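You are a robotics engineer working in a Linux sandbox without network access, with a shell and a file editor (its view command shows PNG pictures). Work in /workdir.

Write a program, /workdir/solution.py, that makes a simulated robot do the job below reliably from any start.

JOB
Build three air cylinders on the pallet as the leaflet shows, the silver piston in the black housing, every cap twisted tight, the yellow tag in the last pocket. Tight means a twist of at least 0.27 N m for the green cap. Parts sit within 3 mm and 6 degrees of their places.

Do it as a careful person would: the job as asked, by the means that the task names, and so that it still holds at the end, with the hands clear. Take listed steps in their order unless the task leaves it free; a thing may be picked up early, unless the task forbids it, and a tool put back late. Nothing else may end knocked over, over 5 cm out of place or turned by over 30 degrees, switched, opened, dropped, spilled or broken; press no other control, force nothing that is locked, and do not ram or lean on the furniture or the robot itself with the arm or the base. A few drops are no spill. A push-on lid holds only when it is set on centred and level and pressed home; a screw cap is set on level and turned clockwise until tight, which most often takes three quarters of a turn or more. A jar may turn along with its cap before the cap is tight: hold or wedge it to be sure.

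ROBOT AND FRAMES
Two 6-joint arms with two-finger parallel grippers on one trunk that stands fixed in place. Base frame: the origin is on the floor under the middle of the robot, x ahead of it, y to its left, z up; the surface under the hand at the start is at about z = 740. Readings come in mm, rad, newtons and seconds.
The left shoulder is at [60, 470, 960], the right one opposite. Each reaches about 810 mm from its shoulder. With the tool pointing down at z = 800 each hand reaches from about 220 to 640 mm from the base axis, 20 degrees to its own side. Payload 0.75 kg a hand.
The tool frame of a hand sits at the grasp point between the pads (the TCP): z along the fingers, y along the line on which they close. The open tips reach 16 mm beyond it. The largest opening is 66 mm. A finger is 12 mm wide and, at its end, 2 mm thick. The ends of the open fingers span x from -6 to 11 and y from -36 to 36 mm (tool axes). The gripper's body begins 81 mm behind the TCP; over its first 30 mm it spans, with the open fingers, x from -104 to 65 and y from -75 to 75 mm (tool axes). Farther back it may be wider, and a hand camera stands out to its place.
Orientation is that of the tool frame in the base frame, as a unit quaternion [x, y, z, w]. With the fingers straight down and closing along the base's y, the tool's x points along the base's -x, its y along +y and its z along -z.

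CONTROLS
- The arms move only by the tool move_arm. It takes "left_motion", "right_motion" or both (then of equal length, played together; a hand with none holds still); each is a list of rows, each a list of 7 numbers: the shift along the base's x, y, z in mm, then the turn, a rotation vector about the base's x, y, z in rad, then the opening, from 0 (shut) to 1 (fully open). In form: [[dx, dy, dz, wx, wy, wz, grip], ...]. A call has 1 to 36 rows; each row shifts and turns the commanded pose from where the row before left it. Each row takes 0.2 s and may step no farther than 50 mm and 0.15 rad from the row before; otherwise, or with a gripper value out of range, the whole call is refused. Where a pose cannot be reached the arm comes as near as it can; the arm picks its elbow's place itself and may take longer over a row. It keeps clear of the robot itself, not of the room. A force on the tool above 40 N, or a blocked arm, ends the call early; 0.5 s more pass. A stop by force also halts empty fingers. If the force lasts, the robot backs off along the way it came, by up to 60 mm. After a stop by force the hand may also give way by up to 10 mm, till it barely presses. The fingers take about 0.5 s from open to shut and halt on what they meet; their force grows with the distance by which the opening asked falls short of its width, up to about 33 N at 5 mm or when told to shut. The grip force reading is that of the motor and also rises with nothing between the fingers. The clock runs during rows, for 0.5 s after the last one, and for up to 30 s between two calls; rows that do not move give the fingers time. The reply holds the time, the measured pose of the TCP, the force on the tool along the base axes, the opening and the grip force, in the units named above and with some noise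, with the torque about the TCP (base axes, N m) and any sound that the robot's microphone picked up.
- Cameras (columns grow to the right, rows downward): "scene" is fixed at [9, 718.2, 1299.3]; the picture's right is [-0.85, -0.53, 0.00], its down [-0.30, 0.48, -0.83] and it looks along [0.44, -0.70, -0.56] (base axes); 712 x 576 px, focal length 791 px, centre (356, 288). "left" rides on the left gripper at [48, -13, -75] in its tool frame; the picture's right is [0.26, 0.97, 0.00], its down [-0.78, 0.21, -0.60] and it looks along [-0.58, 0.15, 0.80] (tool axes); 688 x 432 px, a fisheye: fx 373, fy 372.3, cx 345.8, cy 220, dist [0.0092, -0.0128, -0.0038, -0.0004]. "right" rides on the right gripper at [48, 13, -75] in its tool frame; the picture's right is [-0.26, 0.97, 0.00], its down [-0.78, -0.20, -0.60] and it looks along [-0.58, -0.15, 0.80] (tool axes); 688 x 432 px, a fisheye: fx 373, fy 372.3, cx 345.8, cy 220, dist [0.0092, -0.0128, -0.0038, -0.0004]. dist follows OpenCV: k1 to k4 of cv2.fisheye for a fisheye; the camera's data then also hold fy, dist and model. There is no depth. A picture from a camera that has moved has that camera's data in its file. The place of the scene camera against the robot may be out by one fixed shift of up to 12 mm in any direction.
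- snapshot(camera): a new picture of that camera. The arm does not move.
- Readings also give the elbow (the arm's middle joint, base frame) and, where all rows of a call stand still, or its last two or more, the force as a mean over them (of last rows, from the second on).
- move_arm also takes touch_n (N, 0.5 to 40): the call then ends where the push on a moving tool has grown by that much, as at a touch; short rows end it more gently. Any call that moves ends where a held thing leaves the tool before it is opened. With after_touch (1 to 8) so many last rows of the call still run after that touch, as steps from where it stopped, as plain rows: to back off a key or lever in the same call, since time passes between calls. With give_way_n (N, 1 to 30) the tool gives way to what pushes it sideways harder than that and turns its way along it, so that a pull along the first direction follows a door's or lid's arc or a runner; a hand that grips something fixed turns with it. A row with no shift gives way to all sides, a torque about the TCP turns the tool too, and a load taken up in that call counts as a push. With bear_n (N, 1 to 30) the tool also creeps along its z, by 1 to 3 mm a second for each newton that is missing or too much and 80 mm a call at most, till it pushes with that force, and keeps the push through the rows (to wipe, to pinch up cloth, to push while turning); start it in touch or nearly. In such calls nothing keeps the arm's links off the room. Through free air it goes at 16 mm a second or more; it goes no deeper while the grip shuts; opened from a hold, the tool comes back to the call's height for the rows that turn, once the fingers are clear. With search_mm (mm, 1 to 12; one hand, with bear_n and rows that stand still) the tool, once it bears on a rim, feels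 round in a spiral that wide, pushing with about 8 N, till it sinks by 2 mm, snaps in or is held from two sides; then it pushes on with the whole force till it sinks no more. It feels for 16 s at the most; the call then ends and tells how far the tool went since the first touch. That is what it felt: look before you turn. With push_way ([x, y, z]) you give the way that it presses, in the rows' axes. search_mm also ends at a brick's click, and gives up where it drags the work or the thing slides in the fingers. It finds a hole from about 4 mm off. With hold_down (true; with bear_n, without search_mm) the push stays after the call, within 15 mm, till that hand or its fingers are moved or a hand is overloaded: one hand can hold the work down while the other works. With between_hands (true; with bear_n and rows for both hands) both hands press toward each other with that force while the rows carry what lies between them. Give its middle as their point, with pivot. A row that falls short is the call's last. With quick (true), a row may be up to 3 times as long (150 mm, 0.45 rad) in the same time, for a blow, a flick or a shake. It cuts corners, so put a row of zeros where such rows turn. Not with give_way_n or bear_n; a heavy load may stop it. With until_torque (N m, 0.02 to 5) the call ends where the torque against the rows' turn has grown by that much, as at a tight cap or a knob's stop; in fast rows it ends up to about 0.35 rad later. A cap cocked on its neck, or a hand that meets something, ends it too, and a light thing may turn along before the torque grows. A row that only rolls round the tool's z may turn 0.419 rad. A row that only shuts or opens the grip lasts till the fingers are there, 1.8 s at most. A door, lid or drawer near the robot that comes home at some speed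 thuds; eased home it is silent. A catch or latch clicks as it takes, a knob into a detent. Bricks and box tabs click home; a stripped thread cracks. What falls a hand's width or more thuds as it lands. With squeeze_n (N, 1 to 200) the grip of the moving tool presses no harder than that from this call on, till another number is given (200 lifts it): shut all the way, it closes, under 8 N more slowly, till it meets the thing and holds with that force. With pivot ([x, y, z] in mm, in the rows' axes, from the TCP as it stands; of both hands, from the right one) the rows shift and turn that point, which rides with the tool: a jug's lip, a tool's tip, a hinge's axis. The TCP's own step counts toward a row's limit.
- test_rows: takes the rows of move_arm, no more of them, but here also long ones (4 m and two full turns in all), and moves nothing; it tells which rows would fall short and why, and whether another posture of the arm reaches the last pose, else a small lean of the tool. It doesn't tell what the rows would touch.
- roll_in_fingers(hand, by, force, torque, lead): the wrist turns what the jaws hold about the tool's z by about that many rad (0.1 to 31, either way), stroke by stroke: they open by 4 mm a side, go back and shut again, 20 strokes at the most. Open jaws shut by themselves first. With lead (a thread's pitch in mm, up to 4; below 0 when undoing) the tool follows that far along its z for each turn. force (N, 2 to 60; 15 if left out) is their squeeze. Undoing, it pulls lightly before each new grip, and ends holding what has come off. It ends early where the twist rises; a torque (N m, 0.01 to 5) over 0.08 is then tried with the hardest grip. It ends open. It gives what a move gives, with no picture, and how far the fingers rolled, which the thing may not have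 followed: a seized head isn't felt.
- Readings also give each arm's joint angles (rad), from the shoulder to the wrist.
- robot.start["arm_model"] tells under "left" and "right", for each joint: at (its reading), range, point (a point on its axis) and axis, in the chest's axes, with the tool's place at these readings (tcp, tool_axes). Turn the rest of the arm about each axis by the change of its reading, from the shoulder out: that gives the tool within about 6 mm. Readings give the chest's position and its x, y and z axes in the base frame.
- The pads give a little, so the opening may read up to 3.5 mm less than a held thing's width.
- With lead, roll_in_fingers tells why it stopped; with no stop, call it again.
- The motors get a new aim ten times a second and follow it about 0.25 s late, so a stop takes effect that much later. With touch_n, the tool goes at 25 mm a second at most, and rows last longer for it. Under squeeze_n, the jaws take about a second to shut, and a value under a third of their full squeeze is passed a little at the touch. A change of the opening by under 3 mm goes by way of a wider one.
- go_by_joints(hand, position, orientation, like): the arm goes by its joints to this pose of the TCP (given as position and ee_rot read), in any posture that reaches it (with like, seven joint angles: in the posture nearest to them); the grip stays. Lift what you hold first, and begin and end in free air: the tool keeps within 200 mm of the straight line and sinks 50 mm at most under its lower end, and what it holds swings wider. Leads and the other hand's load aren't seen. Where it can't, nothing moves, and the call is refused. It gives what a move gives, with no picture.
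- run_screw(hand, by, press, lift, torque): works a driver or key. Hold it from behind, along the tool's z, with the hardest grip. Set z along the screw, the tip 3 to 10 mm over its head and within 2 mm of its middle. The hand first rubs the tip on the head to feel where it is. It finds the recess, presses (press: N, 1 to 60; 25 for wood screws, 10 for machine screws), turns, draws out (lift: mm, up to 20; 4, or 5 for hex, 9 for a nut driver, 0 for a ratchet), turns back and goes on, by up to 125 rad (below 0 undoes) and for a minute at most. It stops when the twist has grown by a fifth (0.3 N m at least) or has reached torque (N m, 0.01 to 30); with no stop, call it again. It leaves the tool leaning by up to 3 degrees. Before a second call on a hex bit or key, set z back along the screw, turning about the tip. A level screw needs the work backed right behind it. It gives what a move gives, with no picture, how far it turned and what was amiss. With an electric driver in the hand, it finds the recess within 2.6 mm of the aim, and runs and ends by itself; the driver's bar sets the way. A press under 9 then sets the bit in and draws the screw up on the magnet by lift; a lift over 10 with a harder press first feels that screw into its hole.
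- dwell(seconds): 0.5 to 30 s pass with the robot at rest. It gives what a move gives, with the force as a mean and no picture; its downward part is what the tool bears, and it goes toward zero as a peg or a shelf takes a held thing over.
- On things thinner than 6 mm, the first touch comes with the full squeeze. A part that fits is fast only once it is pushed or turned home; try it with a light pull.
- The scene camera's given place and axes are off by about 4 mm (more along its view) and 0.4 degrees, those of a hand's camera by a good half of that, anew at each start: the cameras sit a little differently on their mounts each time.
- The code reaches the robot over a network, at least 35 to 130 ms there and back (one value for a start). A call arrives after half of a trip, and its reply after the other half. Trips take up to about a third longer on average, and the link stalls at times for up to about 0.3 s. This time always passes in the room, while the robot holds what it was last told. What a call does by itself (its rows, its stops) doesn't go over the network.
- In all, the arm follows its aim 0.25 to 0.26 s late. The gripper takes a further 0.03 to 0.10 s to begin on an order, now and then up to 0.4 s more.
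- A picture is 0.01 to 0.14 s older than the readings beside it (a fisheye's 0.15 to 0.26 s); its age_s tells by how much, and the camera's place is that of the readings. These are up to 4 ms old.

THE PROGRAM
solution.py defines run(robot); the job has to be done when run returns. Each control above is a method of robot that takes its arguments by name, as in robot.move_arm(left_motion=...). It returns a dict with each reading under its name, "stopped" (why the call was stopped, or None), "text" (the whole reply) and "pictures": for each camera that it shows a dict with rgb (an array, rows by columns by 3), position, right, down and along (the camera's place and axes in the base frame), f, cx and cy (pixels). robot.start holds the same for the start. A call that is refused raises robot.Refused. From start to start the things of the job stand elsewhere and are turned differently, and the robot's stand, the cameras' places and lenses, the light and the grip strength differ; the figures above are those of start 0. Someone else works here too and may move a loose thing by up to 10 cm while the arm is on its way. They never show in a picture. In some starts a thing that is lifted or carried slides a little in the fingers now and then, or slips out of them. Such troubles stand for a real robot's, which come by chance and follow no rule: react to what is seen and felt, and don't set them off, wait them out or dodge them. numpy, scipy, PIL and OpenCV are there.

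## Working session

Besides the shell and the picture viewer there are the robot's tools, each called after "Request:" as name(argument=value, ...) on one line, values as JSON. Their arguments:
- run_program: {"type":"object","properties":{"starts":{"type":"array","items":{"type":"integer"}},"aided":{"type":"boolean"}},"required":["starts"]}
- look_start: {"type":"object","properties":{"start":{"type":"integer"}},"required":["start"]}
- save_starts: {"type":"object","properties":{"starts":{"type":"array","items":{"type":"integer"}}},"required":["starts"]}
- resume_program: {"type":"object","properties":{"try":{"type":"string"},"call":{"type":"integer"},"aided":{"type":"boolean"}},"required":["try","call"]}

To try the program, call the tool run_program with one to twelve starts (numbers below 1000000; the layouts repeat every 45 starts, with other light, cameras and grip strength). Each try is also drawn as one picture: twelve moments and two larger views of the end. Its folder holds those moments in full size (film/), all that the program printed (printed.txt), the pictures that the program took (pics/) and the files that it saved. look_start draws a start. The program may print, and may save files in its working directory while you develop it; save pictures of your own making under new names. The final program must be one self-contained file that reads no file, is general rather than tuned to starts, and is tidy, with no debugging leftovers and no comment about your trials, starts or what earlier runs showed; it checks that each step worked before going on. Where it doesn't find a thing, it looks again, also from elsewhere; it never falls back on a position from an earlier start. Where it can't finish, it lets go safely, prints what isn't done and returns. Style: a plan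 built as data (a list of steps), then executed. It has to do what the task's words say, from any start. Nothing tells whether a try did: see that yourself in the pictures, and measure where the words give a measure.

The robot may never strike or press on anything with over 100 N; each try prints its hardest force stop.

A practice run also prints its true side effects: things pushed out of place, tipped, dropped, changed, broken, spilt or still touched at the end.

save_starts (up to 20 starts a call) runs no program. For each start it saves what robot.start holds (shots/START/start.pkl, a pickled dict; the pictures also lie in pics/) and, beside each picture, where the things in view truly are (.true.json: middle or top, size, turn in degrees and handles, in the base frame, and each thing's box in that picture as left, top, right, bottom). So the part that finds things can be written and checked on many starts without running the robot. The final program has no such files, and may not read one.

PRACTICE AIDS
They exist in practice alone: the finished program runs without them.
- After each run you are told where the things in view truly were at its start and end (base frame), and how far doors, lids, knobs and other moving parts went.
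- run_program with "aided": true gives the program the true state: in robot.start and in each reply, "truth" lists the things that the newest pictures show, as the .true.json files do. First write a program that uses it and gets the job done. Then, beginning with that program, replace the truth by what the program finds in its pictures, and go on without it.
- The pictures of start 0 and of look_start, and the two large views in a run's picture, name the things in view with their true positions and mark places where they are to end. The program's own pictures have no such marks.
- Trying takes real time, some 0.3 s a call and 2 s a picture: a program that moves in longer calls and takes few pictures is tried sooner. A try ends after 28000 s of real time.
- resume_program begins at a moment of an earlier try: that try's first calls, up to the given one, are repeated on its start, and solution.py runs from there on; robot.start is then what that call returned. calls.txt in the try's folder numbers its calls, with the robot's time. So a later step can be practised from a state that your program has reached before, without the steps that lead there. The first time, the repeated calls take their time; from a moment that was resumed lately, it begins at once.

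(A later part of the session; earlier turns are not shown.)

View /workdir/v/a.png

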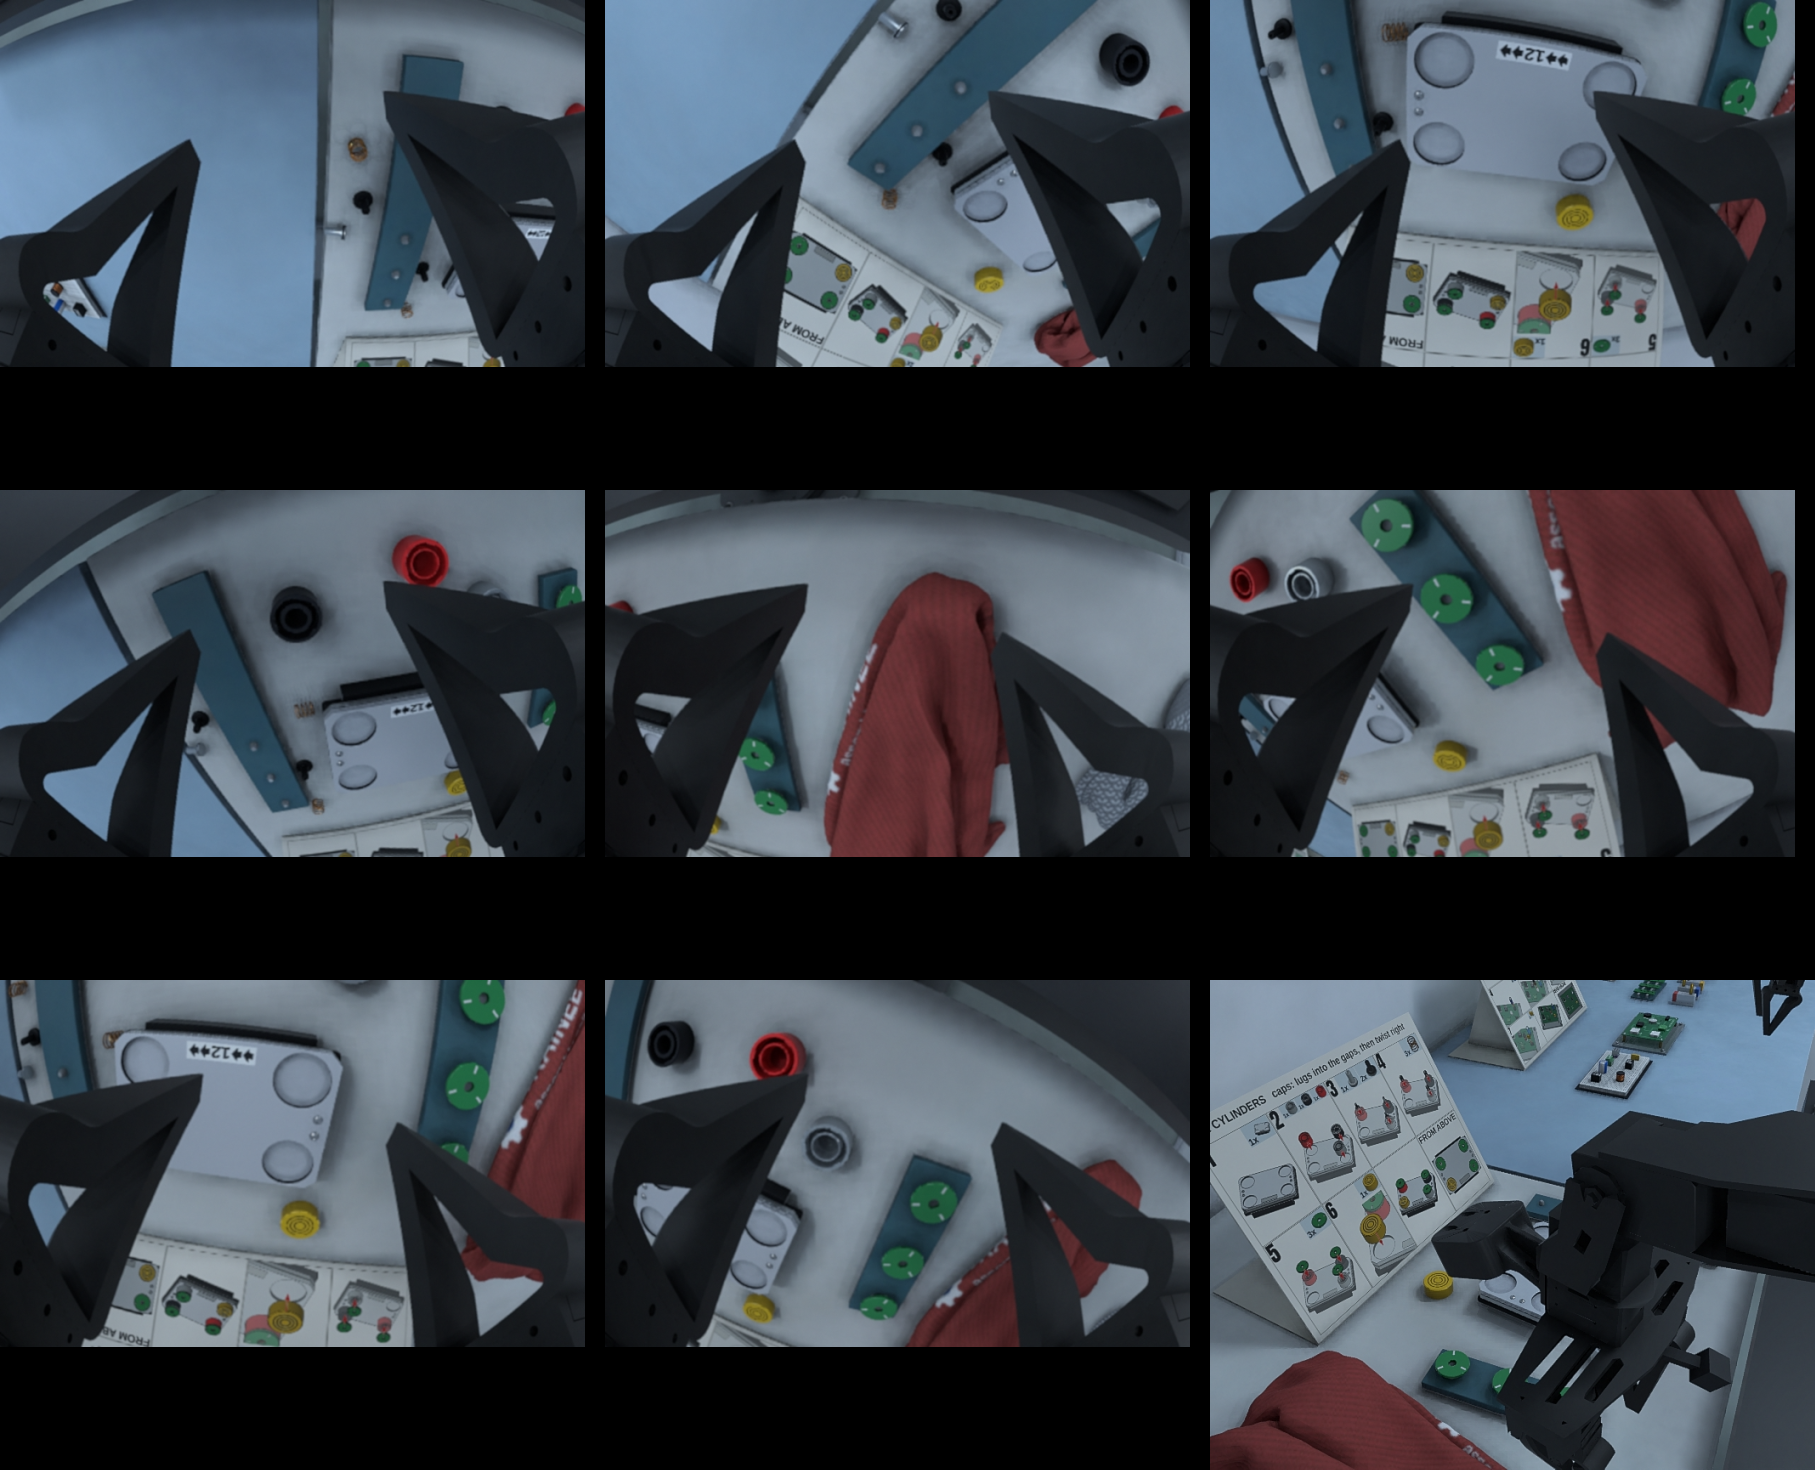

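```bash
cd /workdir && ls && wc -l src/*.py && cat build.sh && cat src/a_geometry.py src/b_view.py
```

```text
__pycache__
build.sh
dev.py
exp.py
exp10.py
exp14.py
exp16.py
exp17.py
exp24.py
exp25.py
exp26.py
head71.py
lay.py
lib.py
mont.py
old
pair.py
pair2.py
pair3.py
pair4.py
pair5.py
pics
replay.py
runs
shapefit.py
shots
show.py
solution.py
src
src_old1
start0
stiff.py
t.py
tickets
top.py
truth.py
v
  110 src/a_geometry.py
  212 src/b_view.py
  232 src/c_arm.py
   96 src/d_pallet.py
   31 src/e_parts.py
   50 src/f_room.py
  731 total
#!/bin/bash
# usage: build.sh extra.py  -> solution.py = src + extra
cd /workdir; cat src/*.py $1 > solution.py; cat src/*.py > lib.py
"""Builds three air cylinders and sets the data tag on the pallet, in the leaflet's order.

Lengths are in mm and angles in rad. A pose is a 4 x 4 matrix in the base frame.
"""
import functools
import itertools
from dataclasses import dataclass, field

import cv2
import numpy as np
from scipy.spatial import ConvexHull
from scipy.spatial.transform import Rotation

# ---------------------------------------------------------------------------- geometry

DEG = np.pi / 180
UP = np.array([0.0, 0.0, 1.0])


def turn(vector):
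    return Rotation.from_rotvec(np.array(vector, float)).as_matrix()


def turn_of(matrix):
    return Rotation.from_matrix(matrix).as_rotvec()


def rot_y(angle):
    c, s = np.cos(angle), np.sin(angle)
    return np.array([[c, 0, s], [0, 1, 0], [-s, 0, c]])


def rot_z(angle):
    c, s = np.cos(angle), np.sin(angle)
    return np.array([[c, -s, 0], [s, c, 0], [0, 0, 1]])


def pose(position, axes=np.eye(3)):
    result = np.eye(4)
    result[:3, :3], result[:3, 3] = axes, position
    return result


def inverse(frame):
    return pose(-frame[:3, :3].T @ frame[:3, 3], frame[:3, :3].T)


def carry(frame, points):
    return np.asarray(points, float) @ frame[:3, :3].T + frame[:3, 3]


def nudged(frame, twist):
    """The frame shifted by twist[:3] and turned about its own origin by twist[3:]."""
    return pose(frame[:3, 3] + twist[:3], turn(twist[3:]) @ frame[:3, :3])


def shifted(frame, shift):
    return pose(frame[:3, 3] + shift, frame[:3, :3])


def spun(frame, centre, angle):
    """The frame turned about the vertical through centre."""
    return pose(centre + rot_z(angle) @ (frame[:3, 3] - centre), rot_z(angle) @ frame[:3, :3])


def twist_between(start, end):
    return np.r_[end[:3, 3] - start[:3, 3], turn_of(end[:3, :3] @ start[:3, :3].T)]


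def stretch(start, end, step, swing=0.14):
    """Poses along the straight line from start to end, at most step mm and swing rad apart."""
    twist = twist_between(start, end)
    count = int(max(1, np.ceil(norm(twist[:3]) / step), np.ceil(norm(twist[3:]) / swing)))
    return [nudged(start, twist * k / count) for k in range(1, count + 1)]


def norm(vectors):
    return np.linalg.norm(vectors, axis=-1)


def unit(vectors):
    return vectors / np.maximum(norm(vectors), 1e-9)[..., None]


def wrap(angle, period=2 * np.pi):
    return (angle + period / 2) % period - period / 2


def tilt_of(frame):
    return np.arccos(np.clip(frame[2, 2], -1, 1))


def yaw_of(frame):
    return np.arctan2(frame[1, 0], frame[0, 0])


def tool_axes(heading, lean):
    """Fingers down and closing level, their tips leaning forward along the heading."""
    return rot_z(heading) @ rot_y(-lean) @ np.diag([-1.0, 1.0, -1.0])


def heading_and_lean(tool):
    heading = np.arctan2(-tool[0, 1], tool[1, 1])
    return heading, np.arctan2(tool[:3, 2] @ rot_z(heading)[:, 0], -tool[2, 2])


class Setback(Exception):
    """A step did not work out and may be tried again."""


# ---------------------------------------------------------------------------- pictures

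class View:
    """A picture with the pose of its camera, and the pixels that the fingers leave free."""

    def __init__(self, picture):
        self.rgb = np.asarray(picture["rgb"])
        axes = np.array([picture["right"], picture["down"], picture["along"]], float).T
        self.camera = pose(picture["position"], Rotation.from_matrix(axes).as_matrix())
        self.focal = np.array([picture["f"], picture.get("fy", picture["f"])])
        self.centre = np.array([picture["cx"], picture["cy"]])
        self.dist = picture.get("dist")
        self.free = np.ones(self.rgb.shape[:2], bool)
        smooth = cv2.GaussianBlur(self.rgb.astype(np.float32), (0, 0), 0.7)
        self.colour = smooth / np.percentile(smooth.mean(2), 75)

    @property
    def eye(self):
        return self.camera[:3, 3]

    def bend(self, angle):
        return 1 + angle ** 2 * np.polyval(self.dist[::-1], angle ** 2)

    def project(self, points):
        local = (np.asarray(points, float) - self.eye) @ self.camera[:3, :3]
        if self.dist is None:
            return local[..., :2] / local[..., 2:] * self.focal + self.centre
        radius = norm(local[..., :2]) + 1e-9
        angle = np.minimum(np.arctan2(radius, local[..., 2]), 1.3)
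        return local[..., :2] * (angle * self.bend(angle) / radius)[..., None] * self.focal + self.centre

    def rays(self, pixels):
        flat = (np.asarray(pixels, float) - self.centre) / self.focal
        depth = np.ones(flat.shape[:-1])
        if self.dist is not None:
            angle = radius = norm(flat) + 1e-9
            for _ in range(6):
                angle = radius / self.bend(angle)
            depth = radius / np.tan(angle)
        return unit(np.concatenate([flat, depth[..., None]], -1)) @ self.camera[:3, :3].T

    def on_level(self, pixels, height):
        rays = self.rays(pixels)
        return self.eye + rays * ((height - self.eye[2]) / np.minimum(rays[..., 2], -1e-3))[..., None]

    def shows(self, pixels, border=4):
        rows, columns = self.free.shape
        u, v = np.clip(pixels[..., 0], 0, columns - 1), np.clip(pixels[..., 1], 0, rows - 1)
        inside = (u >= border) & (u < columns - border) & (v >= border) & (v < rows - border)
        return inside & self.free[v.astype(int), u.astype(int)]

    def hide(self, corners, margin=0):
        """Marks the pixels behind the convex body with these corners as hidden."""
        share = np.linspace(0, 1, 7)[:, None, None, None]
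        points = (corners[:, None] * share + corners[None] * (1 - share)).reshape(-1, 3)
        hull = cv2.convexHull(np.round(self.project(points)).astype(np.int32))
        hidden = np.zeros(self.free.shape, np.uint8)
        cv2.fillConvexPoly(hidden, hull, 1)
        cv2.polylines(hidden, [hull], True, 1, 2 * margin + 1)
        self.free = self.free & (hidden == 0)

    def pixels_per_mm(self, point):
        return self.focal[0] / norm(point - self.eye)


def sample(image, pixels):
    """The image's values at these pixels, interpolated."""
    flat = pixels.reshape(-1, 2).astype(np.float32)
    grid = np.pad(flat, ((0, -len(flat) % 1000), (0, 0))).reshape(-1, 1000, 2)
    values = cv2.remap(image, grid, None, cv2.INTER_LINEAR, borderMode=cv2.BORDER_REPLICATE)
    return values.reshape(-1, *image.shape[2:])[:len(flat)].reshape(pixels.shape[:-1] + image.shape[2:])


# An outline is an array of edge points. Each has its place, its direction along the edge, a direction
# across the edge and the change of colour that way, which is zero where it may be any.

ANY, LIGHT = np.zeros(3), unit(np.ones(3))
RED, GREEN = unit(np.array([1, -0.5, -0.5])), unit(np.array([-0.5, 1, -0.5]))
YELLOW, BRONZE = unit(np.array([0.5, 0.5, -1])), unit(np.array([1, 0, -1.0]))


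def circle(radius, height, change, centre=(0, 0), count=48):
    """A level circle, with this change of colour from its inside to its outside."""
    angle = np.linspace(0, 2 * np.pi, count, endpoint=False)
    outward = np.stack([np.cos(angle), np.sin(angle), 0 * angle], 1)
    return np.stack([radius * outward + [*centre, height], np.cross(UP, outward), outward,
                     np.tile(change, (count, 1))], 1)


def line(start, end, across, change, count):
    start, end = np.array(start, float), np.array(end, float)
    places = start + np.linspace(0.1, 0.9, count)[:, None] * (end - start)
    return np.stack([places, *(np.tile(row, (count, 1)) for row in (unit(end - start), across, change))], 1)


def drum(eye, radius, low, high, change, count=48):
    """The silhouette of an upright cylinder as it is seen from the eye."""
    pieces = []
    for height, way in ((low, -1), (high, 1)):
        rim = circle(radius, height, change, count=count)
        wall_shows = rim[:, 2] @ eye > radius
        rim[:, 2, 2] = way
        pieces.append(rim[wall_shows != (way * (eye[2] - height) > 0)])
    if norm(eye[:2]) > 1.5 * radius:
        for side in (1, -1):
            outward = rot_z(np.arctan2(eye[1], eye[0]) + side * np.arccos(radius / norm(eye[:2])))[:, 0]
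            pieces.append(line(radius * outward + low * UP, radius * outward + high * UP, outward, change,
                               int(1 + (high - low) * count / radius / 12)))
    return np.concatenate(pieces)


def crosses(eye, outline, radius, low, high):
    """Which of the outline's lines of sight run through this upright cylinder, before or behind their point."""
    rays = outline[:, 0] - eye
    ends = np.sort((np.array([low, high]) - eye[2]) / (rays[:, 2:] + 1e-9), 1)
    nearest = np.clip(-(rays[:, :2] @ eye[:2]) / (norm(rays[:, :2]) ** 2 + 1e-9), ends[:, 0], ends[:, 1])
    return norm(eye[:2] + nearest[:, None] * rays[:, :2]) < radius


def projected_outline(view, outline, frame):
    """Places, pixels, pixel normals and changes of colour of the outline's points that the view shows."""
    places = carry(frame, outline[:, 0])
    pixels = view.project(places)
    along = view.project(places + 0.1 * outline[:, 1] @ frame[:3, :3].T) - pixels
    across = view.project(places + 0.1 * outline[:, 2] @ frame[:3, :3].T) - pixels
    normals = unit(along[:, ::-1] * [1, -1])
    normals *= np.sign(np.sum(normals * across, 1))[:, None]
    shown = view.shows(pixels)
    return places[shown], pixels[shown], normals[shown], outline[shown, 3]


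def edge_strength(slope, changes):
    return np.where(changes.any(-1), np.sum(slope * changes, -1), norm(slope))


def nearest_edges(view, pixels, normals, changes, reach):
    """Offset along each normal, and contrast, of the best edge within reach pixels."""
    steps = np.arange(-np.ceil(reach) - 1, np.ceil(reach) + 1.1, 0.5)
    lanes = pixels[:, None] + normals[:, None] * steps[:, None]
    aside = normals[:, None, ::-1] * [1, -1]
    profile = sum(sample(view.colour, lanes + k * aside) for k in (-1, 0, 1)) / 3
    slope = edge_strength(profile[:, 2:] - profile[:, :-2], changes[:, None])
    before, at, after, steps = slope[:, :-2], slope[:, 1:-1], slope[:, 2:], steps[2:-2]
    peaks = np.where((at >= before) & (at >= after), at, 0) / (norm(profile[:, 2:-2]) + 0.2)
    peaks *= view.shows(lanes[:, 2:-2], 1)
    best = np.argmax(np.sqrt(np.maximum(peaks, 0)) * (1 - 0.4 * (steps / reach) ** 2), 1)
    before, at, after, contrast = (a[np.arange(len(best)), best] for a in (before, at, after, peaks))
    return steps[best] + 0.25 * (before - after) / np.minimum(before - 2 * at + after, -1e-6), contrast


@dataclass
class Fit:
    frame: np.ndarray
    covariance: np.ndarray
    matched: int = 0
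    shown: int = 0

    @property
    def share(self):
        return self.matched / max(self.shown, 1)


def spread(*deviations):
    return np.diag(np.square(deviations, dtype=float))


def fit_outline(views, outline_at, expected, covariance, reaches, start=None, faint=0.015, noise=0.8):
    """The pose near the expected one at which the outline lies on the edges of the views.

    outline_at gives the outline as it is seen from a point of the thing's own frame.
    """
    fit = Fit(expected if start is None else start, covariance)
    prior = np.linalg.inv(covariance)
    for reach in reaches:
        slopes, misses, shown = [np.zeros((0, 6))], [np.zeros(0)], 0
        for view in views:
            outline = outline_at(carry(inverse(fit.frame), view.eye))
            places, pixels, normals, changes = projected_outline(view, outline, fit.frame)
            if len(places):
                offset, strength = nearest_edges(view, pixels, normals, changes, reach)
                slope = np.stack([np.sum((view.project(places + 0.01 * axis) - pixels) * normals, 1)
                                  for axis in np.eye(3)], 1) / 0.01
                slopes.append(np.c_[slope, np.cross(places - fit.frame[:3, 3], slope)][strength > faint])
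                misses.append(offset[strength > faint])
                shown += len(places)
        slopes, misses = np.concatenate(slopes), np.concatenate(misses)
        step, so_far = np.zeros(6), twist_between(expected, fit.frame)
        for width in np.array([3, 2, 1.4, 1, 1]) * max(0.5, reach / 6):
            weights = 1 / (1 + ((misses - slopes @ step) / width) ** 2) ** 2 / (noise * max(1, reach / 3)) ** 2
            information = (slopes.T * weights) @ slopes + prior
            step = np.linalg.solve(information, (slopes.T * weights) @ misses - prior @ so_far)
        matched = int(np.sum(abs(misses - slopes @ step) < 0.8))
        fit = Fit(nudged(fit.frame, step), np.linalg.inv(information), matched, shown)
    return fit


def slide_outline(view, outline_at, expected, reach, enough=0.06):
    """The level shift of the pose, up to reach mm, at which the outline meets most edges."""
    places, _, normals, changes = projected_outline(view, outline_at(carry(inverse(expected), view.eye)), expected)
    if not len(places):
        return expected
    scale = view.pixels_per_mm(expected[:3, 3])
    step = max(1.2 / scale, reach / 16)
    ticks = np.arange(-reach, reach + step / 2, step)
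    shifts = np.array([(x, y, 0) for x in ticks for y in ticks])
    pixels = view.project(places + shifts[:, None])
    image = cv2.GaussianBlur(view.colour, (0, 0), 0.6 * step * scale)
    inside, outside = sample(image, pixels - 0.7 * normals), sample(image, pixels + 0.7 * normals)
    contrast = edge_strength(outside - inside, changes) / (norm(inside + outside) / 2 + 0.2)
    return shifted(expected, shifts[np.argmax(np.sum(np.tanh(contrast / enough) * view.shows(pixels), 1))])
```

```bash
cd /workdir && cat src/c_arm.py
```

```text
# ---------------------------------------------------------------------------- the arms

UPPER_ARM, FOREARM, HAND, ELBOW_OFFSET = 305.85, 300.0, 199.8, 0.196
JOINT_LOW = np.array([-3.0, -1.75, 0.42, -2.9, 0.2, -2.95])
JOINT_HIGH = np.array([3.0, 1.21, 3.0, 2.9, 2.15, 2.95])
SHOULDER, WRIST = 1, [3, 4]
# How far each joint trails its command and sags under it, in all postures and for each mm of reach.
PLAY, PLAY_PER_MM = np.array([1.0, 1.7, 6.3, 3.7, 4.5, 2.0]) / 1000, np.array([0, 2.5e-5, 0, 0, 0, 0])
SAG, SAG_PER_MM = np.array([0, 0, 0.010, 0, 0, 0]), np.array([0, 4e-5, 0, 0, 0, 0])
# A dying shake that frees the wrist's joints and leaves them near their command.
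SHAKE = np.outer([-30, 20, -14, 9, -5, 0], [0, 0, 0, 0.65, 1, 0]) / 1000
MAX_OPENING = 66.0
TIP = np.array([3.0, 0.0, 16.0])

# One finger, from its pad outward: the corners of its body and the lines of its silhouette.
FINGER_BODY = np.array([[8.6, 0, 16.6], [8.6, 2.3, 16.6], [-1.4, -0.3, 16.6], [-1.4, 2.3, 16.6],
                        [17, 0, -25], [16, 18, -20], [-16, 0, -25], [-16, 18, -20]])
FINGER_ROOT = np.array([[15, 0, -24], [16, 18, -22], [-16, 0, -22], [-16, 18, -22], [22, 3, -38], [23, 30, -36],
                        [-24, 0, -58], [-24, 30, -58], [25, 0, -58], [25, 30, -58]])
FINGER_LINES = [([5.22, -0.24, 16.55], [-1.18, -0.26, 16.55], [0, -1, 1], LIGHT, 8),
                ([-1.18, -0.26, 16.55], [-15.9, 3.78, -24.45], [-0.3, -1, 0], LIGHT, 20),
                ([8.44, 2.22, 16.55], [15.83, 17.14, -19.45], [1, 0.5, 1], LIGHT, 20)]


def on_both_fingers(points, opening):
    return [(np.asarray(points) + [0, opening / 2, 0]) * [1, side, 1] for side in (1, -1)]


def finger_outline(opening):
    outline = np.concatenate([line(*edge) for edge in FINGER_LINES])
    outline[:, 0, 1] += opening / 2
    mirrored = outline.copy()
    mirrored[:, :3, 1] *= -1
    return np.concatenate([outline, mirrored])


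class Arm:
    """One arm: its kinematics, its readings and moves that allow for the friction in its joints."""

    def __init__(self, robot, name):
        self.robot, self.name = robot, name
        self.side = 1 if name == "left" else -1
        self.shoulder = np.add(robot.start["chest position"], robot.start["arm_model"][name]["point"][1])
        self.errors = np.zeros(12)
        self.take_reading(robot.start)
        self.mount = inverse(self.read) @ View(robot.start["pictures"][name]).camera
        self.command = self.aim(self.backward(self.read))
        self.grip = min(1.0, self.opening / MAX_OPENING)

    def take_reading(self, reply):
        self.read = pose(reply[self.name + "_position"], Rotation.from_quat(reply[self.name + "_ee_rot"]).as_matrix())
        self.joints = np.delete(reply[self.name + "_joint angles"], 2)
        self.opening = reply[self.name + "_grip_width"]
        self.force = np.array(reply[self.name + "_force"])
        self.moment = np.array(reply[self.name + "_moment"])

    def forward(self, joints):
        base = rot_z(-self.side * joints[0])
        forearm = base @ rot_y(joints[1] + joints[2])
        wrist = self.shoulder + UPPER_ARM * base @ rot_y(joints[1] + ELBOW_OFFSET)[:, 2] + FOREARM * forearm[:, 2]
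        axes = forearm @ rot_z(-self.side * joints[3]) @ rot_y(joints[4]) @ rot_z(-self.side * joints[5])
        return pose(wrist + HAND * axes[:, 2], axes)

    def backward(self, tool):
        """The joints, elbow up, that bring the tool nearest to this pose."""
        wrist = tool[:3, 3] - HAND * tool[:3, 2] - self.shoulder
        bend = np.arccos(np.clip((wrist @ wrist - UPPER_ARM ** 2 - FOREARM ** 2) / (2 * UPPER_ARM * FOREARM), -1, 1))
        swing = np.arctan2(wrist[1], wrist[0])
        raised = np.arctan2(norm(wrist[:2]), wrist[2]) - np.arctan2(FOREARM * np.sin(bend),
                                                                    UPPER_ARM + FOREARM * np.cos(bend))
        rest = (rot_z(swing) @ rot_y(raised + bend)).T @ tool[:3, :3]
        return np.array([-self.side * swing, raised - ELBOW_OFFSET, bend + ELBOW_OFFSET,
                         -self.side * np.arctan2(rest[1, 2], rest[0, 2]), np.arccos(np.clip(rest[2, 2], -1, 1)),
                         -self.side * np.arctan2(rest[2, 1], -rest[2, 0])])

    def correction(self, joints, errors=None):
        """What turns a read pose into the true one, given the errors of the joints and of the shoulder's seat."""
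        errors = self.errors if errors is None else errors
        seat = nudged(pose(self.shoulder), errors[6:]) @ pose(-self.shoulder)
        return seat @ self.forward(joints + errors[:6]) @ inverse(self.forward(joints))

    @property
    def tool(self):
        return self.correction(self.joints) @ self.read

    def as_read(self, tool):
        read = tool
        for _ in range(3):
            read = inverse(self.correction(self.backward(read))) @ tool
        return read

    def reaches(self, tool):
        joints = self.backward(inverse(self.correction(self.backward(tool))) @ tool)
        return bool(np.all(joints > JOINT_LOW) and np.all(joints < JOINT_HIGH))

    def bearing(self, point):
        return np.arctan2(point[1] - self.shoulder[1], point[0] - self.shoulder[0])

    def aim(self, joints, way=0.0):
        """The command that brings the arm to these joints, each coming this way (-1 to 1)."""
        reach = norm((self.forward(joints)[:3, 3] - self.shoulder)[:2])
        return self.forward(joints + (PLAY + PLAY_PER_MM * reach) * way - SAG - SAG_PER_MM * reach)

    def send(self, commands, rest=0, **options):
        """Moves the commanded pose through these poses. Returns why it stopped, if it did."""
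        rows = []
        for command in commands:
            for passed in stretch(self.command, command, 48.0):
                rows.append([*map(float, twist_between(self.command, passed)), self.grip])
                self.command = passed
        rows += [[0.0] * 6 + [self.grip]] * rest
        for first in range(0, len(rows), 36):
            reply = self.robot.move_arm(**{self.name + "_motion": rows[first:first + 36]}, **options)
            for arm in (self, self.other):
                arm.take_reading(reply)
                if reply["stopped"]:
                    arm.command = arm.aim(arm.backward(arm.read))
            if reply["stopped"]:
                return reply["stopped"]
        return None

    def course(self, path):
        """Commands that lead the joints along the path, first taking up their play wherever they turn round."""
        commands, joints, way = [], self.backward(self.read), None
        for wanted in path:
            before, way = way, np.clip((wanted - joints) / (0.004 if way is None else 0.002), -1, 1)
            if before is None or abs(way - before)[SHOULDER] > 1:
                commands.append(self.aim(joints, way))
            commands.append(self.aim(wanted, way))
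            joints = wanted
        return commands

    def drive(self, commands, joints, rest=0, trust=0.6):
        """Sends commands that should end at these joints, and learns from where they really end."""
        stopped = self.send(commands, rest)
        if stopped:
            raise Setback(f"the {self.name} arm was stopped: {stopped}")
        self.command = nudged(self.command, trust * twist_between(self.forward(joints), self.read))

    def joints_along(self, tools, step):
        corners = [self.read] + [self.as_read(tool) for tool in tools]
        return [self.backward(passed) for start, end in zip(corners, corners[1:])
                for passed in stretch(start, end, step)]

    def move(self, *tools, step=40.0, rest=0, trust=0.6):
        """Goes along straight lines by these true poses, and eases into the last."""
        path = self.joints_along(tools, step)
        before = path[-2] if len(path) > 1 else self.backward(self.read)
        if abs(path[-1] - before).max() > 0.03:
            path.insert(-1, 0.3 * before + 0.7 * path[-1])
        self.drive(self.course(path), path[-1], rest, trust)

    def swing(self, start, end):
        """Joints along the way on which all of them turn evenly, a row apart."""
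        frames = [self.forward(joints) for joints in np.linspace(start, end, 9)]
        steps = np.array([twist_between(*pair) for pair in zip(frames, frames[1:])])
        count = 8 * max(norm(steps[:, :3]).max() / 44, norm(steps[:, 3:]).max() / 0.135)
        return list(np.linspace(start, end, int(count) + 2)[1:])

    def follow(self, path, rest=0):
        """Goes along these joints, and eases into the last."""
        before = path[-2] if len(path) > 1 else self.backward(self.read)
        if abs(path[-1] - before).max() > 0.03:
            path = path[:-1] + [0.3 * before + 0.7 * path[-1], path[-1]]
        self.drive(self.course(path), path[-1], rest)

    def place_of(self, joints, point):
        return carry(self.correction(joints) @ self.forward(joints), point)

    def solve(self, point, target, free):
        """The joints that bring this point of the tool to the target when only the free ones move."""
        joints = self.backward(self.read)
        for _ in range(3):
            place = self.place_of(joints, point)
            slopes = np.stack([self.place_of(joints + 1e-4 * axis, point) - place for axis in np.eye(6)[free]], 1)
            joints[free] += 1e-4 * np.linalg.lstsq(slopes, target - place, rcond=None)[0]
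        return joints

    def hover(self, tool, height):
        """The pose from which the shoulder alone brings the tool down by about this height."""
        joints = self.backward(tool)
        joints[SHOULDER] -= height / norm((tool[:3, 3] - self.shoulder)[:2])
        return self.forward(joints)

    def line_up(self, point, target, tolerance, tries=7):
        """Sets the wrist so that the shoulder alone will bring this point of the tool down on the target."""
        for _ in range(tries):
            joints = self.backward(self.read)
            change = (self.solve(point, target, [SHOULDER, *WRIST]) - joints) * (SHAKE[0] != 0)
            astray = abs(change) * HAND > tolerance
            if not astray.any():
                return True
            joints += change * astray
            self.drive([self.aim(joints + shake * astray) for shake in SHAKE], joints, trust=0.5)
        return False

    def sink(self, point, height, step=4.0):
        """The joints along which the shoulder alone brings this point of the tool to that height."""
        start, end = self.backward(self.read), self.backward(self.read)
        place = self.place_of(start, point)
        for _ in range(3):
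            end[SHOULDER] += (self.place_of(end, point)[2] - height) / norm((place - self.shoulder)[:2])
        return list(np.linspace(start, end, int(np.ceil(abs(place[2] - height) / step)) + 1)[1:])

    def set_opening(self, opening, **options):
        self.grip = float(np.clip(opening / MAX_OPENING, 0, 1))
        return self.send([], rest=1, **options)

    def look(self):
        """A picture by the hand's camera, placed by the calibrated arm, with the fingers hidden."""
        view = View(self.robot.snapshot(camera=self.name)["pictures"][self.name])
        view.camera = self.tool @ self.mount
        return view

    def hide_fingers(self, view, margin=4):
        for body in on_both_fingers(FINGER_BODY, self.opening) + on_both_fingers(FINGER_ROOT, self.opening):
            view.hide(carry(self.tool, body), margin)

    def find_fingers(self, views):
        """Works out how the camera truly sits on the hand from the open fingers in its pictures."""
        view = views[-1]
        kept = view.camera, view.colour, view.free
        view.camera, view.free = self.mount, np.ones_like(view.free)
        view.colour = np.max([other.colour for other in views], axis=0)
        fit = fit_outline([view], lambda eye: finger_outline(self.opening), np.eye(4),
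                          spread(3, 3, 3, 0.003, 0.003, 0.003), (30, 20, 12, 7, 4, 3), faint=0.12)
        view.camera, view.colour, view.free = kept
        if fit.share > 0.6:
            self.mount = inverse(fit.frame) @ self.mount
        return fit.share > 0.6
```

```bash
cd /workdir && cat src/d_pallet.py src/e_parts.py src/f_room.py dev.py exp.py
```

```text
# ---------------------------------------------------------------------------- the pallet

TABLE, PALLET_TOP, POCKET_DEPTH = 740.0, 775.0, 4.0
POCKET_RADIUS, POCKET_X, POCKET_Y = 20.68, 59.42, 35.03
LABEL_Y, LABEL_HALF = -47.95, (25.1, 6.6)

# The leaflet's pockets, as seen from the pallet's label.
POCKETS = {"back left": (-POCKET_X, POCKET_Y), "back right": (POCKET_X, POCKET_Y),
           "front right": (POCKET_X, -POCKET_Y), "front left": (-POCKET_X, -POCKET_Y)}


def pallet_outline(pockets):
    x, y = LABEL_HALF
    edges = [circle(POCKET_RADIUS, 0, LIGHT, POCKETS[name], 40) for name in pockets]
    for side in (1, -1):
        edges.append(line([-x, LABEL_Y + side * y, 0.7], [x, LABEL_Y + side * y, 0.7], [0, -side, 0], LIGHT, 14))
        edges.append(line([side * x, LABEL_Y - y, 0.7], [side * x, LABEL_Y + y, 0.7], [-side, 0, 0], LIGHT, 5))
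    return np.concatenate(edges)


class Calibration:
    """A Kalman filter that learns both arms' errors and the pallet's pose from views of the pallet.

    An arm has lasting errors in its joints and seat, and passing ones that change with its posture.
    """

    LASTING = np.r_[np.array([1.0, 0.6, 0.6, 2.5, 1.0, 4.0]) * DEG, 2.0, 2.0, 3.0, [0.3 * DEG] * 3]
    PASSING = np.array([0.05, 0.06, 0.09, 0.15, 0.15, 0.15]) * DEG
    ONE_VIEW = spread(0.15, 0.15, 0.15, 0.001, 0.001, 0.001)

    def __init__(self, arms):
        self.arms = arms
        self.slots = {arm.name: 3 + 18 * k + np.arange(18) for k, arm in enumerate(arms)}
        self.joints = {arm.name: arm.joints for arm in arms}
        self.state = np.zeros(39)
        self.covariance = spread(1, 1, 1, *self.LASTING, *self.PASSING, *self.LASTING, *self.PASSING)

    @property
    def pallet(self):
        return pose([*self.state[:2], PALLET_TOP], rot_z(self.state[2]))

    def set_pallet(self, frame, shift, swing):
        self.state[:3] = frame[0, 3], frame[1, 3], yaw_of(frame)
        self.covariance[:3], self.covariance[:, :3] = 0, 0
        self.loosen_pallet(shift, swing)

    def loosen_pallet(self, shift, swing):
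        self.covariance[:3, :3] += spread(shift, shift, swing)

    def errors(self, arm, state):
        own = state[self.slots[arm.name]]
        return np.r_[own[:6] + own[12:], own[6:12]]

    def follow(self, arm):
        """Lets the passing errors fade by how far the joints have gone since the last view."""
        slots = self.slots[arm.name][12:]
        kept = np.ones(39)
        kept[slots] = np.exp(-abs(arm.joints - self.joints[arm.name]) / 0.6)
        self.joints[arm.name] = arm.joints
        self.state *= kept
        self.covariance *= np.outer(kept, kept)
        self.covariance[slots, slots] += self.PASSING ** 2 * (1 - kept[slots] ** 2)
        arm.errors = self.errors(arm, self.state)

    def seen_pallet(self, arm, state):
        """Where the pallet would show in the present view if this state were the true one."""
        truly = arm.correction(arm.joints, self.errors(arm, state))
        return arm.correction(arm.joints) @ inverse(truly) @ pose([*state[:2], PALLET_TOP], rot_z(state[2]))

    def learn(self, arm, view, outline, start=None, least=30):
        """Fits the pallet in the view and takes the result in. Returns the fit, or None if it is poor."""
        expected = self.pallet
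        slopes = np.stack([twist_between(expected, self.seen_pallet(arm, self.state + 1e-5 * axis)) / 1e-5
                           for axis in np.eye(39)], 1)
        lever = np.eye(6)
        lever[:3, 3:] = np.cross(np.eye(3), expected[:3, 3] - arm.tool[:3, 3]).T
        doubt = slopes @ self.covariance @ slopes.T + lever @ self.ONE_VIEW @ lever.T
        blur = np.sqrt(np.trace(doubt[:3, :3])) * view.pixels_per_mm(expected[:3, 3])
        reaches = [reach for reach in (14, 9, 6) if reach < 4 * blur] + [4, 3, 2.5]
        fit = fit_outline([view], lambda eye: outline, expected, doubt, reaches, start=start)
        if fit.matched < least or fit.share < 0.5:
            return None
        weight = np.linalg.inv(doubt)
        gain = self.covariance @ slopes.T @ weight
        state = self.state
        for _ in range(3):
            state = self.state + gain @ (twist_between(self.seen_pallet(arm, state), fit.frame)
                                         + slopes @ (state - self.state))
        self.state = state
        self.covariance -= gain @ (doubt - fit.covariance) @ gain.T
        for each in self.arms:
            each.errors = self.errors(each, self.state)
        view.camera = arm.tool @ arm.mount
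        return fit


# ---------------------------------------------------------------------------- the parts
# A part's frame has its origin in the middle of its foot and its z along its axis.

RADIUS, HOUSING_HEIGHT, TUBE_HEIGHT, CAP_HEIGHT, CAP_PLATE = 19.9, 25.0, 23.0, 8.0, 3.6
THIRD = 120 * DEG


def thrice(outline):
    """The outline and its copies at each third of a turn."""
    copies = [outline.copy() for _ in range(3)]
    for k, copy in enumerate(copies):
        copy[:, :3] = copy[:, :3] @ rot_z(k * THIRD).T
    return np.concatenate(copies)


def housing_outline(eye, bore, shine, contrast):
    """The silhouette, the rim's inner edge and the tube's top; the ledges are left out by the fit."""
    return np.concatenate([drum(eye, RADIUS, 0, HOUSING_HEIGHT, contrast, 60), circle(16.9, HOUSING_HEIGHT, shine),
                           circle(bore + 1.85, TUBE_HEIGHT, -shine, count=36),
                           circle(bore, TUBE_HEIGHT, shine, count=36)])


def cap_outline(eye):
    return np.concatenate([drum(eye, RADIUS - 0.1, CAP_HEIGHT - CAP_PLATE, CAP_HEIGHT, -GREEN, 72)])


def piston_outline(eye, radius, change):
    head, rod = drum(eye, radius, 0, 3, change, 40), drum(eye, 3.6, 3, 21, change, 16)
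    return np.concatenate([head[~crosses(eye, head, 4.1, 3, 21)], rod[~crosses(eye, rod, radius + 0.5, 0, 3)]])


# ---------------------------------------------------------------------------- room to move

def box_corners(x, y, z):
    return np.array(list(itertools.product(x, y, z)), float)


class Hull:
    """A convex body, as points along its edges and as its bounding planes."""

    def __init__(self, corners, step=7.0):
        hull = ConvexHull(corners)
        edges = {tuple(sorted(pair)) for face in hull.simplices for pair in itertools.combinations(face, 2)}
        self.planes = hull.equations
        self.points = np.concatenate([np.linspace(corners[a], corners[b], int(2 + norm(corners[a] - corners[b]) / step))
                                      for a, b in edges])

    def distance(self, points):
        return (points @ self.planes[:, :3].T + self.planes[:, 3]).max(1).min()


@functools.lru_cache(None)
def hand_hulls(side, opening):
    """The fingers, their seats, the rail, the motor, both cameras and the wrist, in the tool's frame."""
    seat = box_corners((-20, 20), (0, 28), (-78, -58))
    fingers = [Hull(body, 4.0) for part in (FINGER_BODY, FINGER_ROOT, seat) for body in on_both_fingers(part, opening)]
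    rail = np.r_[box_corners((-18, 18), (-75, 75), (-101, -78)), box_corners((-33, 33), (-30, 30), (-101, -78))]
    bodies = [rail, box_corners((-60, 15), (-16, 16), (-137, -100)), box_corners((-110, -58), (-25, 25), (-142, -100)),
              box_corners((30, 65), (-24 * side, -2 * side), (-96, -73)), box_corners((-35, 35), (-35, 35), (-230, -140))]
    return fingers + [Hull(body, 12.0) for body in bodies]


@functools.lru_cache(None)
def hand_points(side, opening):
    return np.concatenate([hull.points for hull in hand_hulls(side, opening)])


@dataclass
class Block:
    """Something that stands in the way: an upright box with rounded corners, or a cylinder."""
    centre: np.ndarray
    top: float
    radius: float = 0.0
    half: tuple = (0.0, 0.0)
    yaw: float = 0.0

    def distance(self, points):
        beyond = abs((points[:, :2] - self.centre[:2]) @ rot_z(self.yaw)[:2, :2]) - self.half
        aside = norm(np.maximum(beyond, 0)) + np.minimum(beyond.max(1), 0) - self.radius
        above = points[:, 2] - self.top
        return (np.hypot(np.maximum(aside, 0), np.maximum(above, 0)) + np.minimum(np.maximum(aside, above), 0)).min()
"""development harness: records calls, can fast-forward through a recorded try"""
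import pickle, glob, os, sys, time, numpy as np, cv2
np.set_printoptions(precision=2,suppress=True,linewidth=200)
_log=None
def log(*a):
    global _log
    if _log is None: _log=open('log.txt','w')
    print(*a,file=_log,flush=True)
def pack(r):
    r=dict(r); r.pop('text',None) if not r.get('stopped') else None
    if r.get('pictures'): r['pictures']={k:{**p,'rgb':cv2.imencode('.png',np.asarray(p['rgb']))[1]} for k,p in r['pictures'].items()}
    return r
def unpack(r):
    r=dict(r); r.setdefault('text','')
    if r.get('pictures'): r['pictures']={k:{**p,'rgb':cv2.imdecode(p['rgb'],1)} for k,p in r['pictures'].items()}
    return r
def records(run):
    out=[]; f=open(f'/workdir/runs/{run}/rec.pkl','rb')
    while True:
        try: out.append(pickle.load(f))
        except Exception: return out
class End(BaseException): pass
class Rec:
    class Refused(Exception): pass
    def __init__(s,robot,replay=None,save=True):
        s.spent={}; s.robot=robot; s.n=0; s.f=open('rec.pkl','wb') if save else None; s.old=[]
        if robot is not None: s.Refused=robot.Refused
        if replay: s.old=records(replay[0])[:replay[1]+1]; s.start=unpack(s.old[0][2])
        else: s.start=robot.start
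        s.last=s.start; s.truth=s.start.get('truth'); s.put('start',{},s.start)
    def put(s,n,k,r):
        if s.f: pickle.dump((n,k,pack(r)),s.f); s.f.flush()
    def __getattr__(s,name):
        def call(**k):
            s.n+=1
            if s.n<len(s.old):
                if s.old[s.n][0]!=name: log('REPLAY MISMATCH',s.n,name,s.old[s.n][0]); raise End()
                r=unpack(s.old[s.n][2]); k=s.old[s.n][1]
            elif s.robot is None: raise End()
            else:
                t0=time.time(); r=getattr(s.robot,name)(**k); s.spent[name]=s.spent.get(name,0)+time.time()-t0
            s.put(name,k,r); s.truth=r.get('truth',s.truth)
            if 'time' in r: s.last=r
            return r
        return call
def ticket(tag):
    """a different small number for each try that runs with this tag"""
    os.makedirs('/workdir/tickets',exist_ok=True)
    for i in range(1000):
        try: os.close(os.open(f'/workdir/tickets/{tag}_{i}',os.O_CREAT|os.O_EXCL)); return i
        except FileExistsError: pass
import sys,time; sys.path.insert(0,'/workdir')
import dev; from dev import log
SURVEY={'left':[(250,340,-15,-10),(410,270,-50,0),(400,70,-15,0),(255,130,5,-10)],'right':[(250,-260,10,-10),(410,-210,50,0),(400,-20,15,0),(255,-70,-5,-10)]}
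def run(robot):
    t0=time.time(); robot=dev.Rec(robot); L,R=Arm(robot,'left'),Arm(robot,'right'); L.other,R.other=R,L
    def to(arm,x,y,z,h,l,rest=1):
        arm.follow(arm.swing(arm.backward(arm.read),arm.backward(pose([x,y,z],tool_axes(h*DEG,l*DEG)))),rest)
    for a in(L,R): a.grip=1.0; to(a,270,400*a.side,1010,-15*a.side,0,0)
    for a in(R,L):
        for x,y,h,l in SURVEY[a.name]: to(a,x,y,910,h,l); a.look()
        to(a,270,400*a.side,1010,-15*a.side,0,0)
    robot.snapshot(camera='scene'); log(robot.spent,time.time()-t0,robot.last['time'])
```

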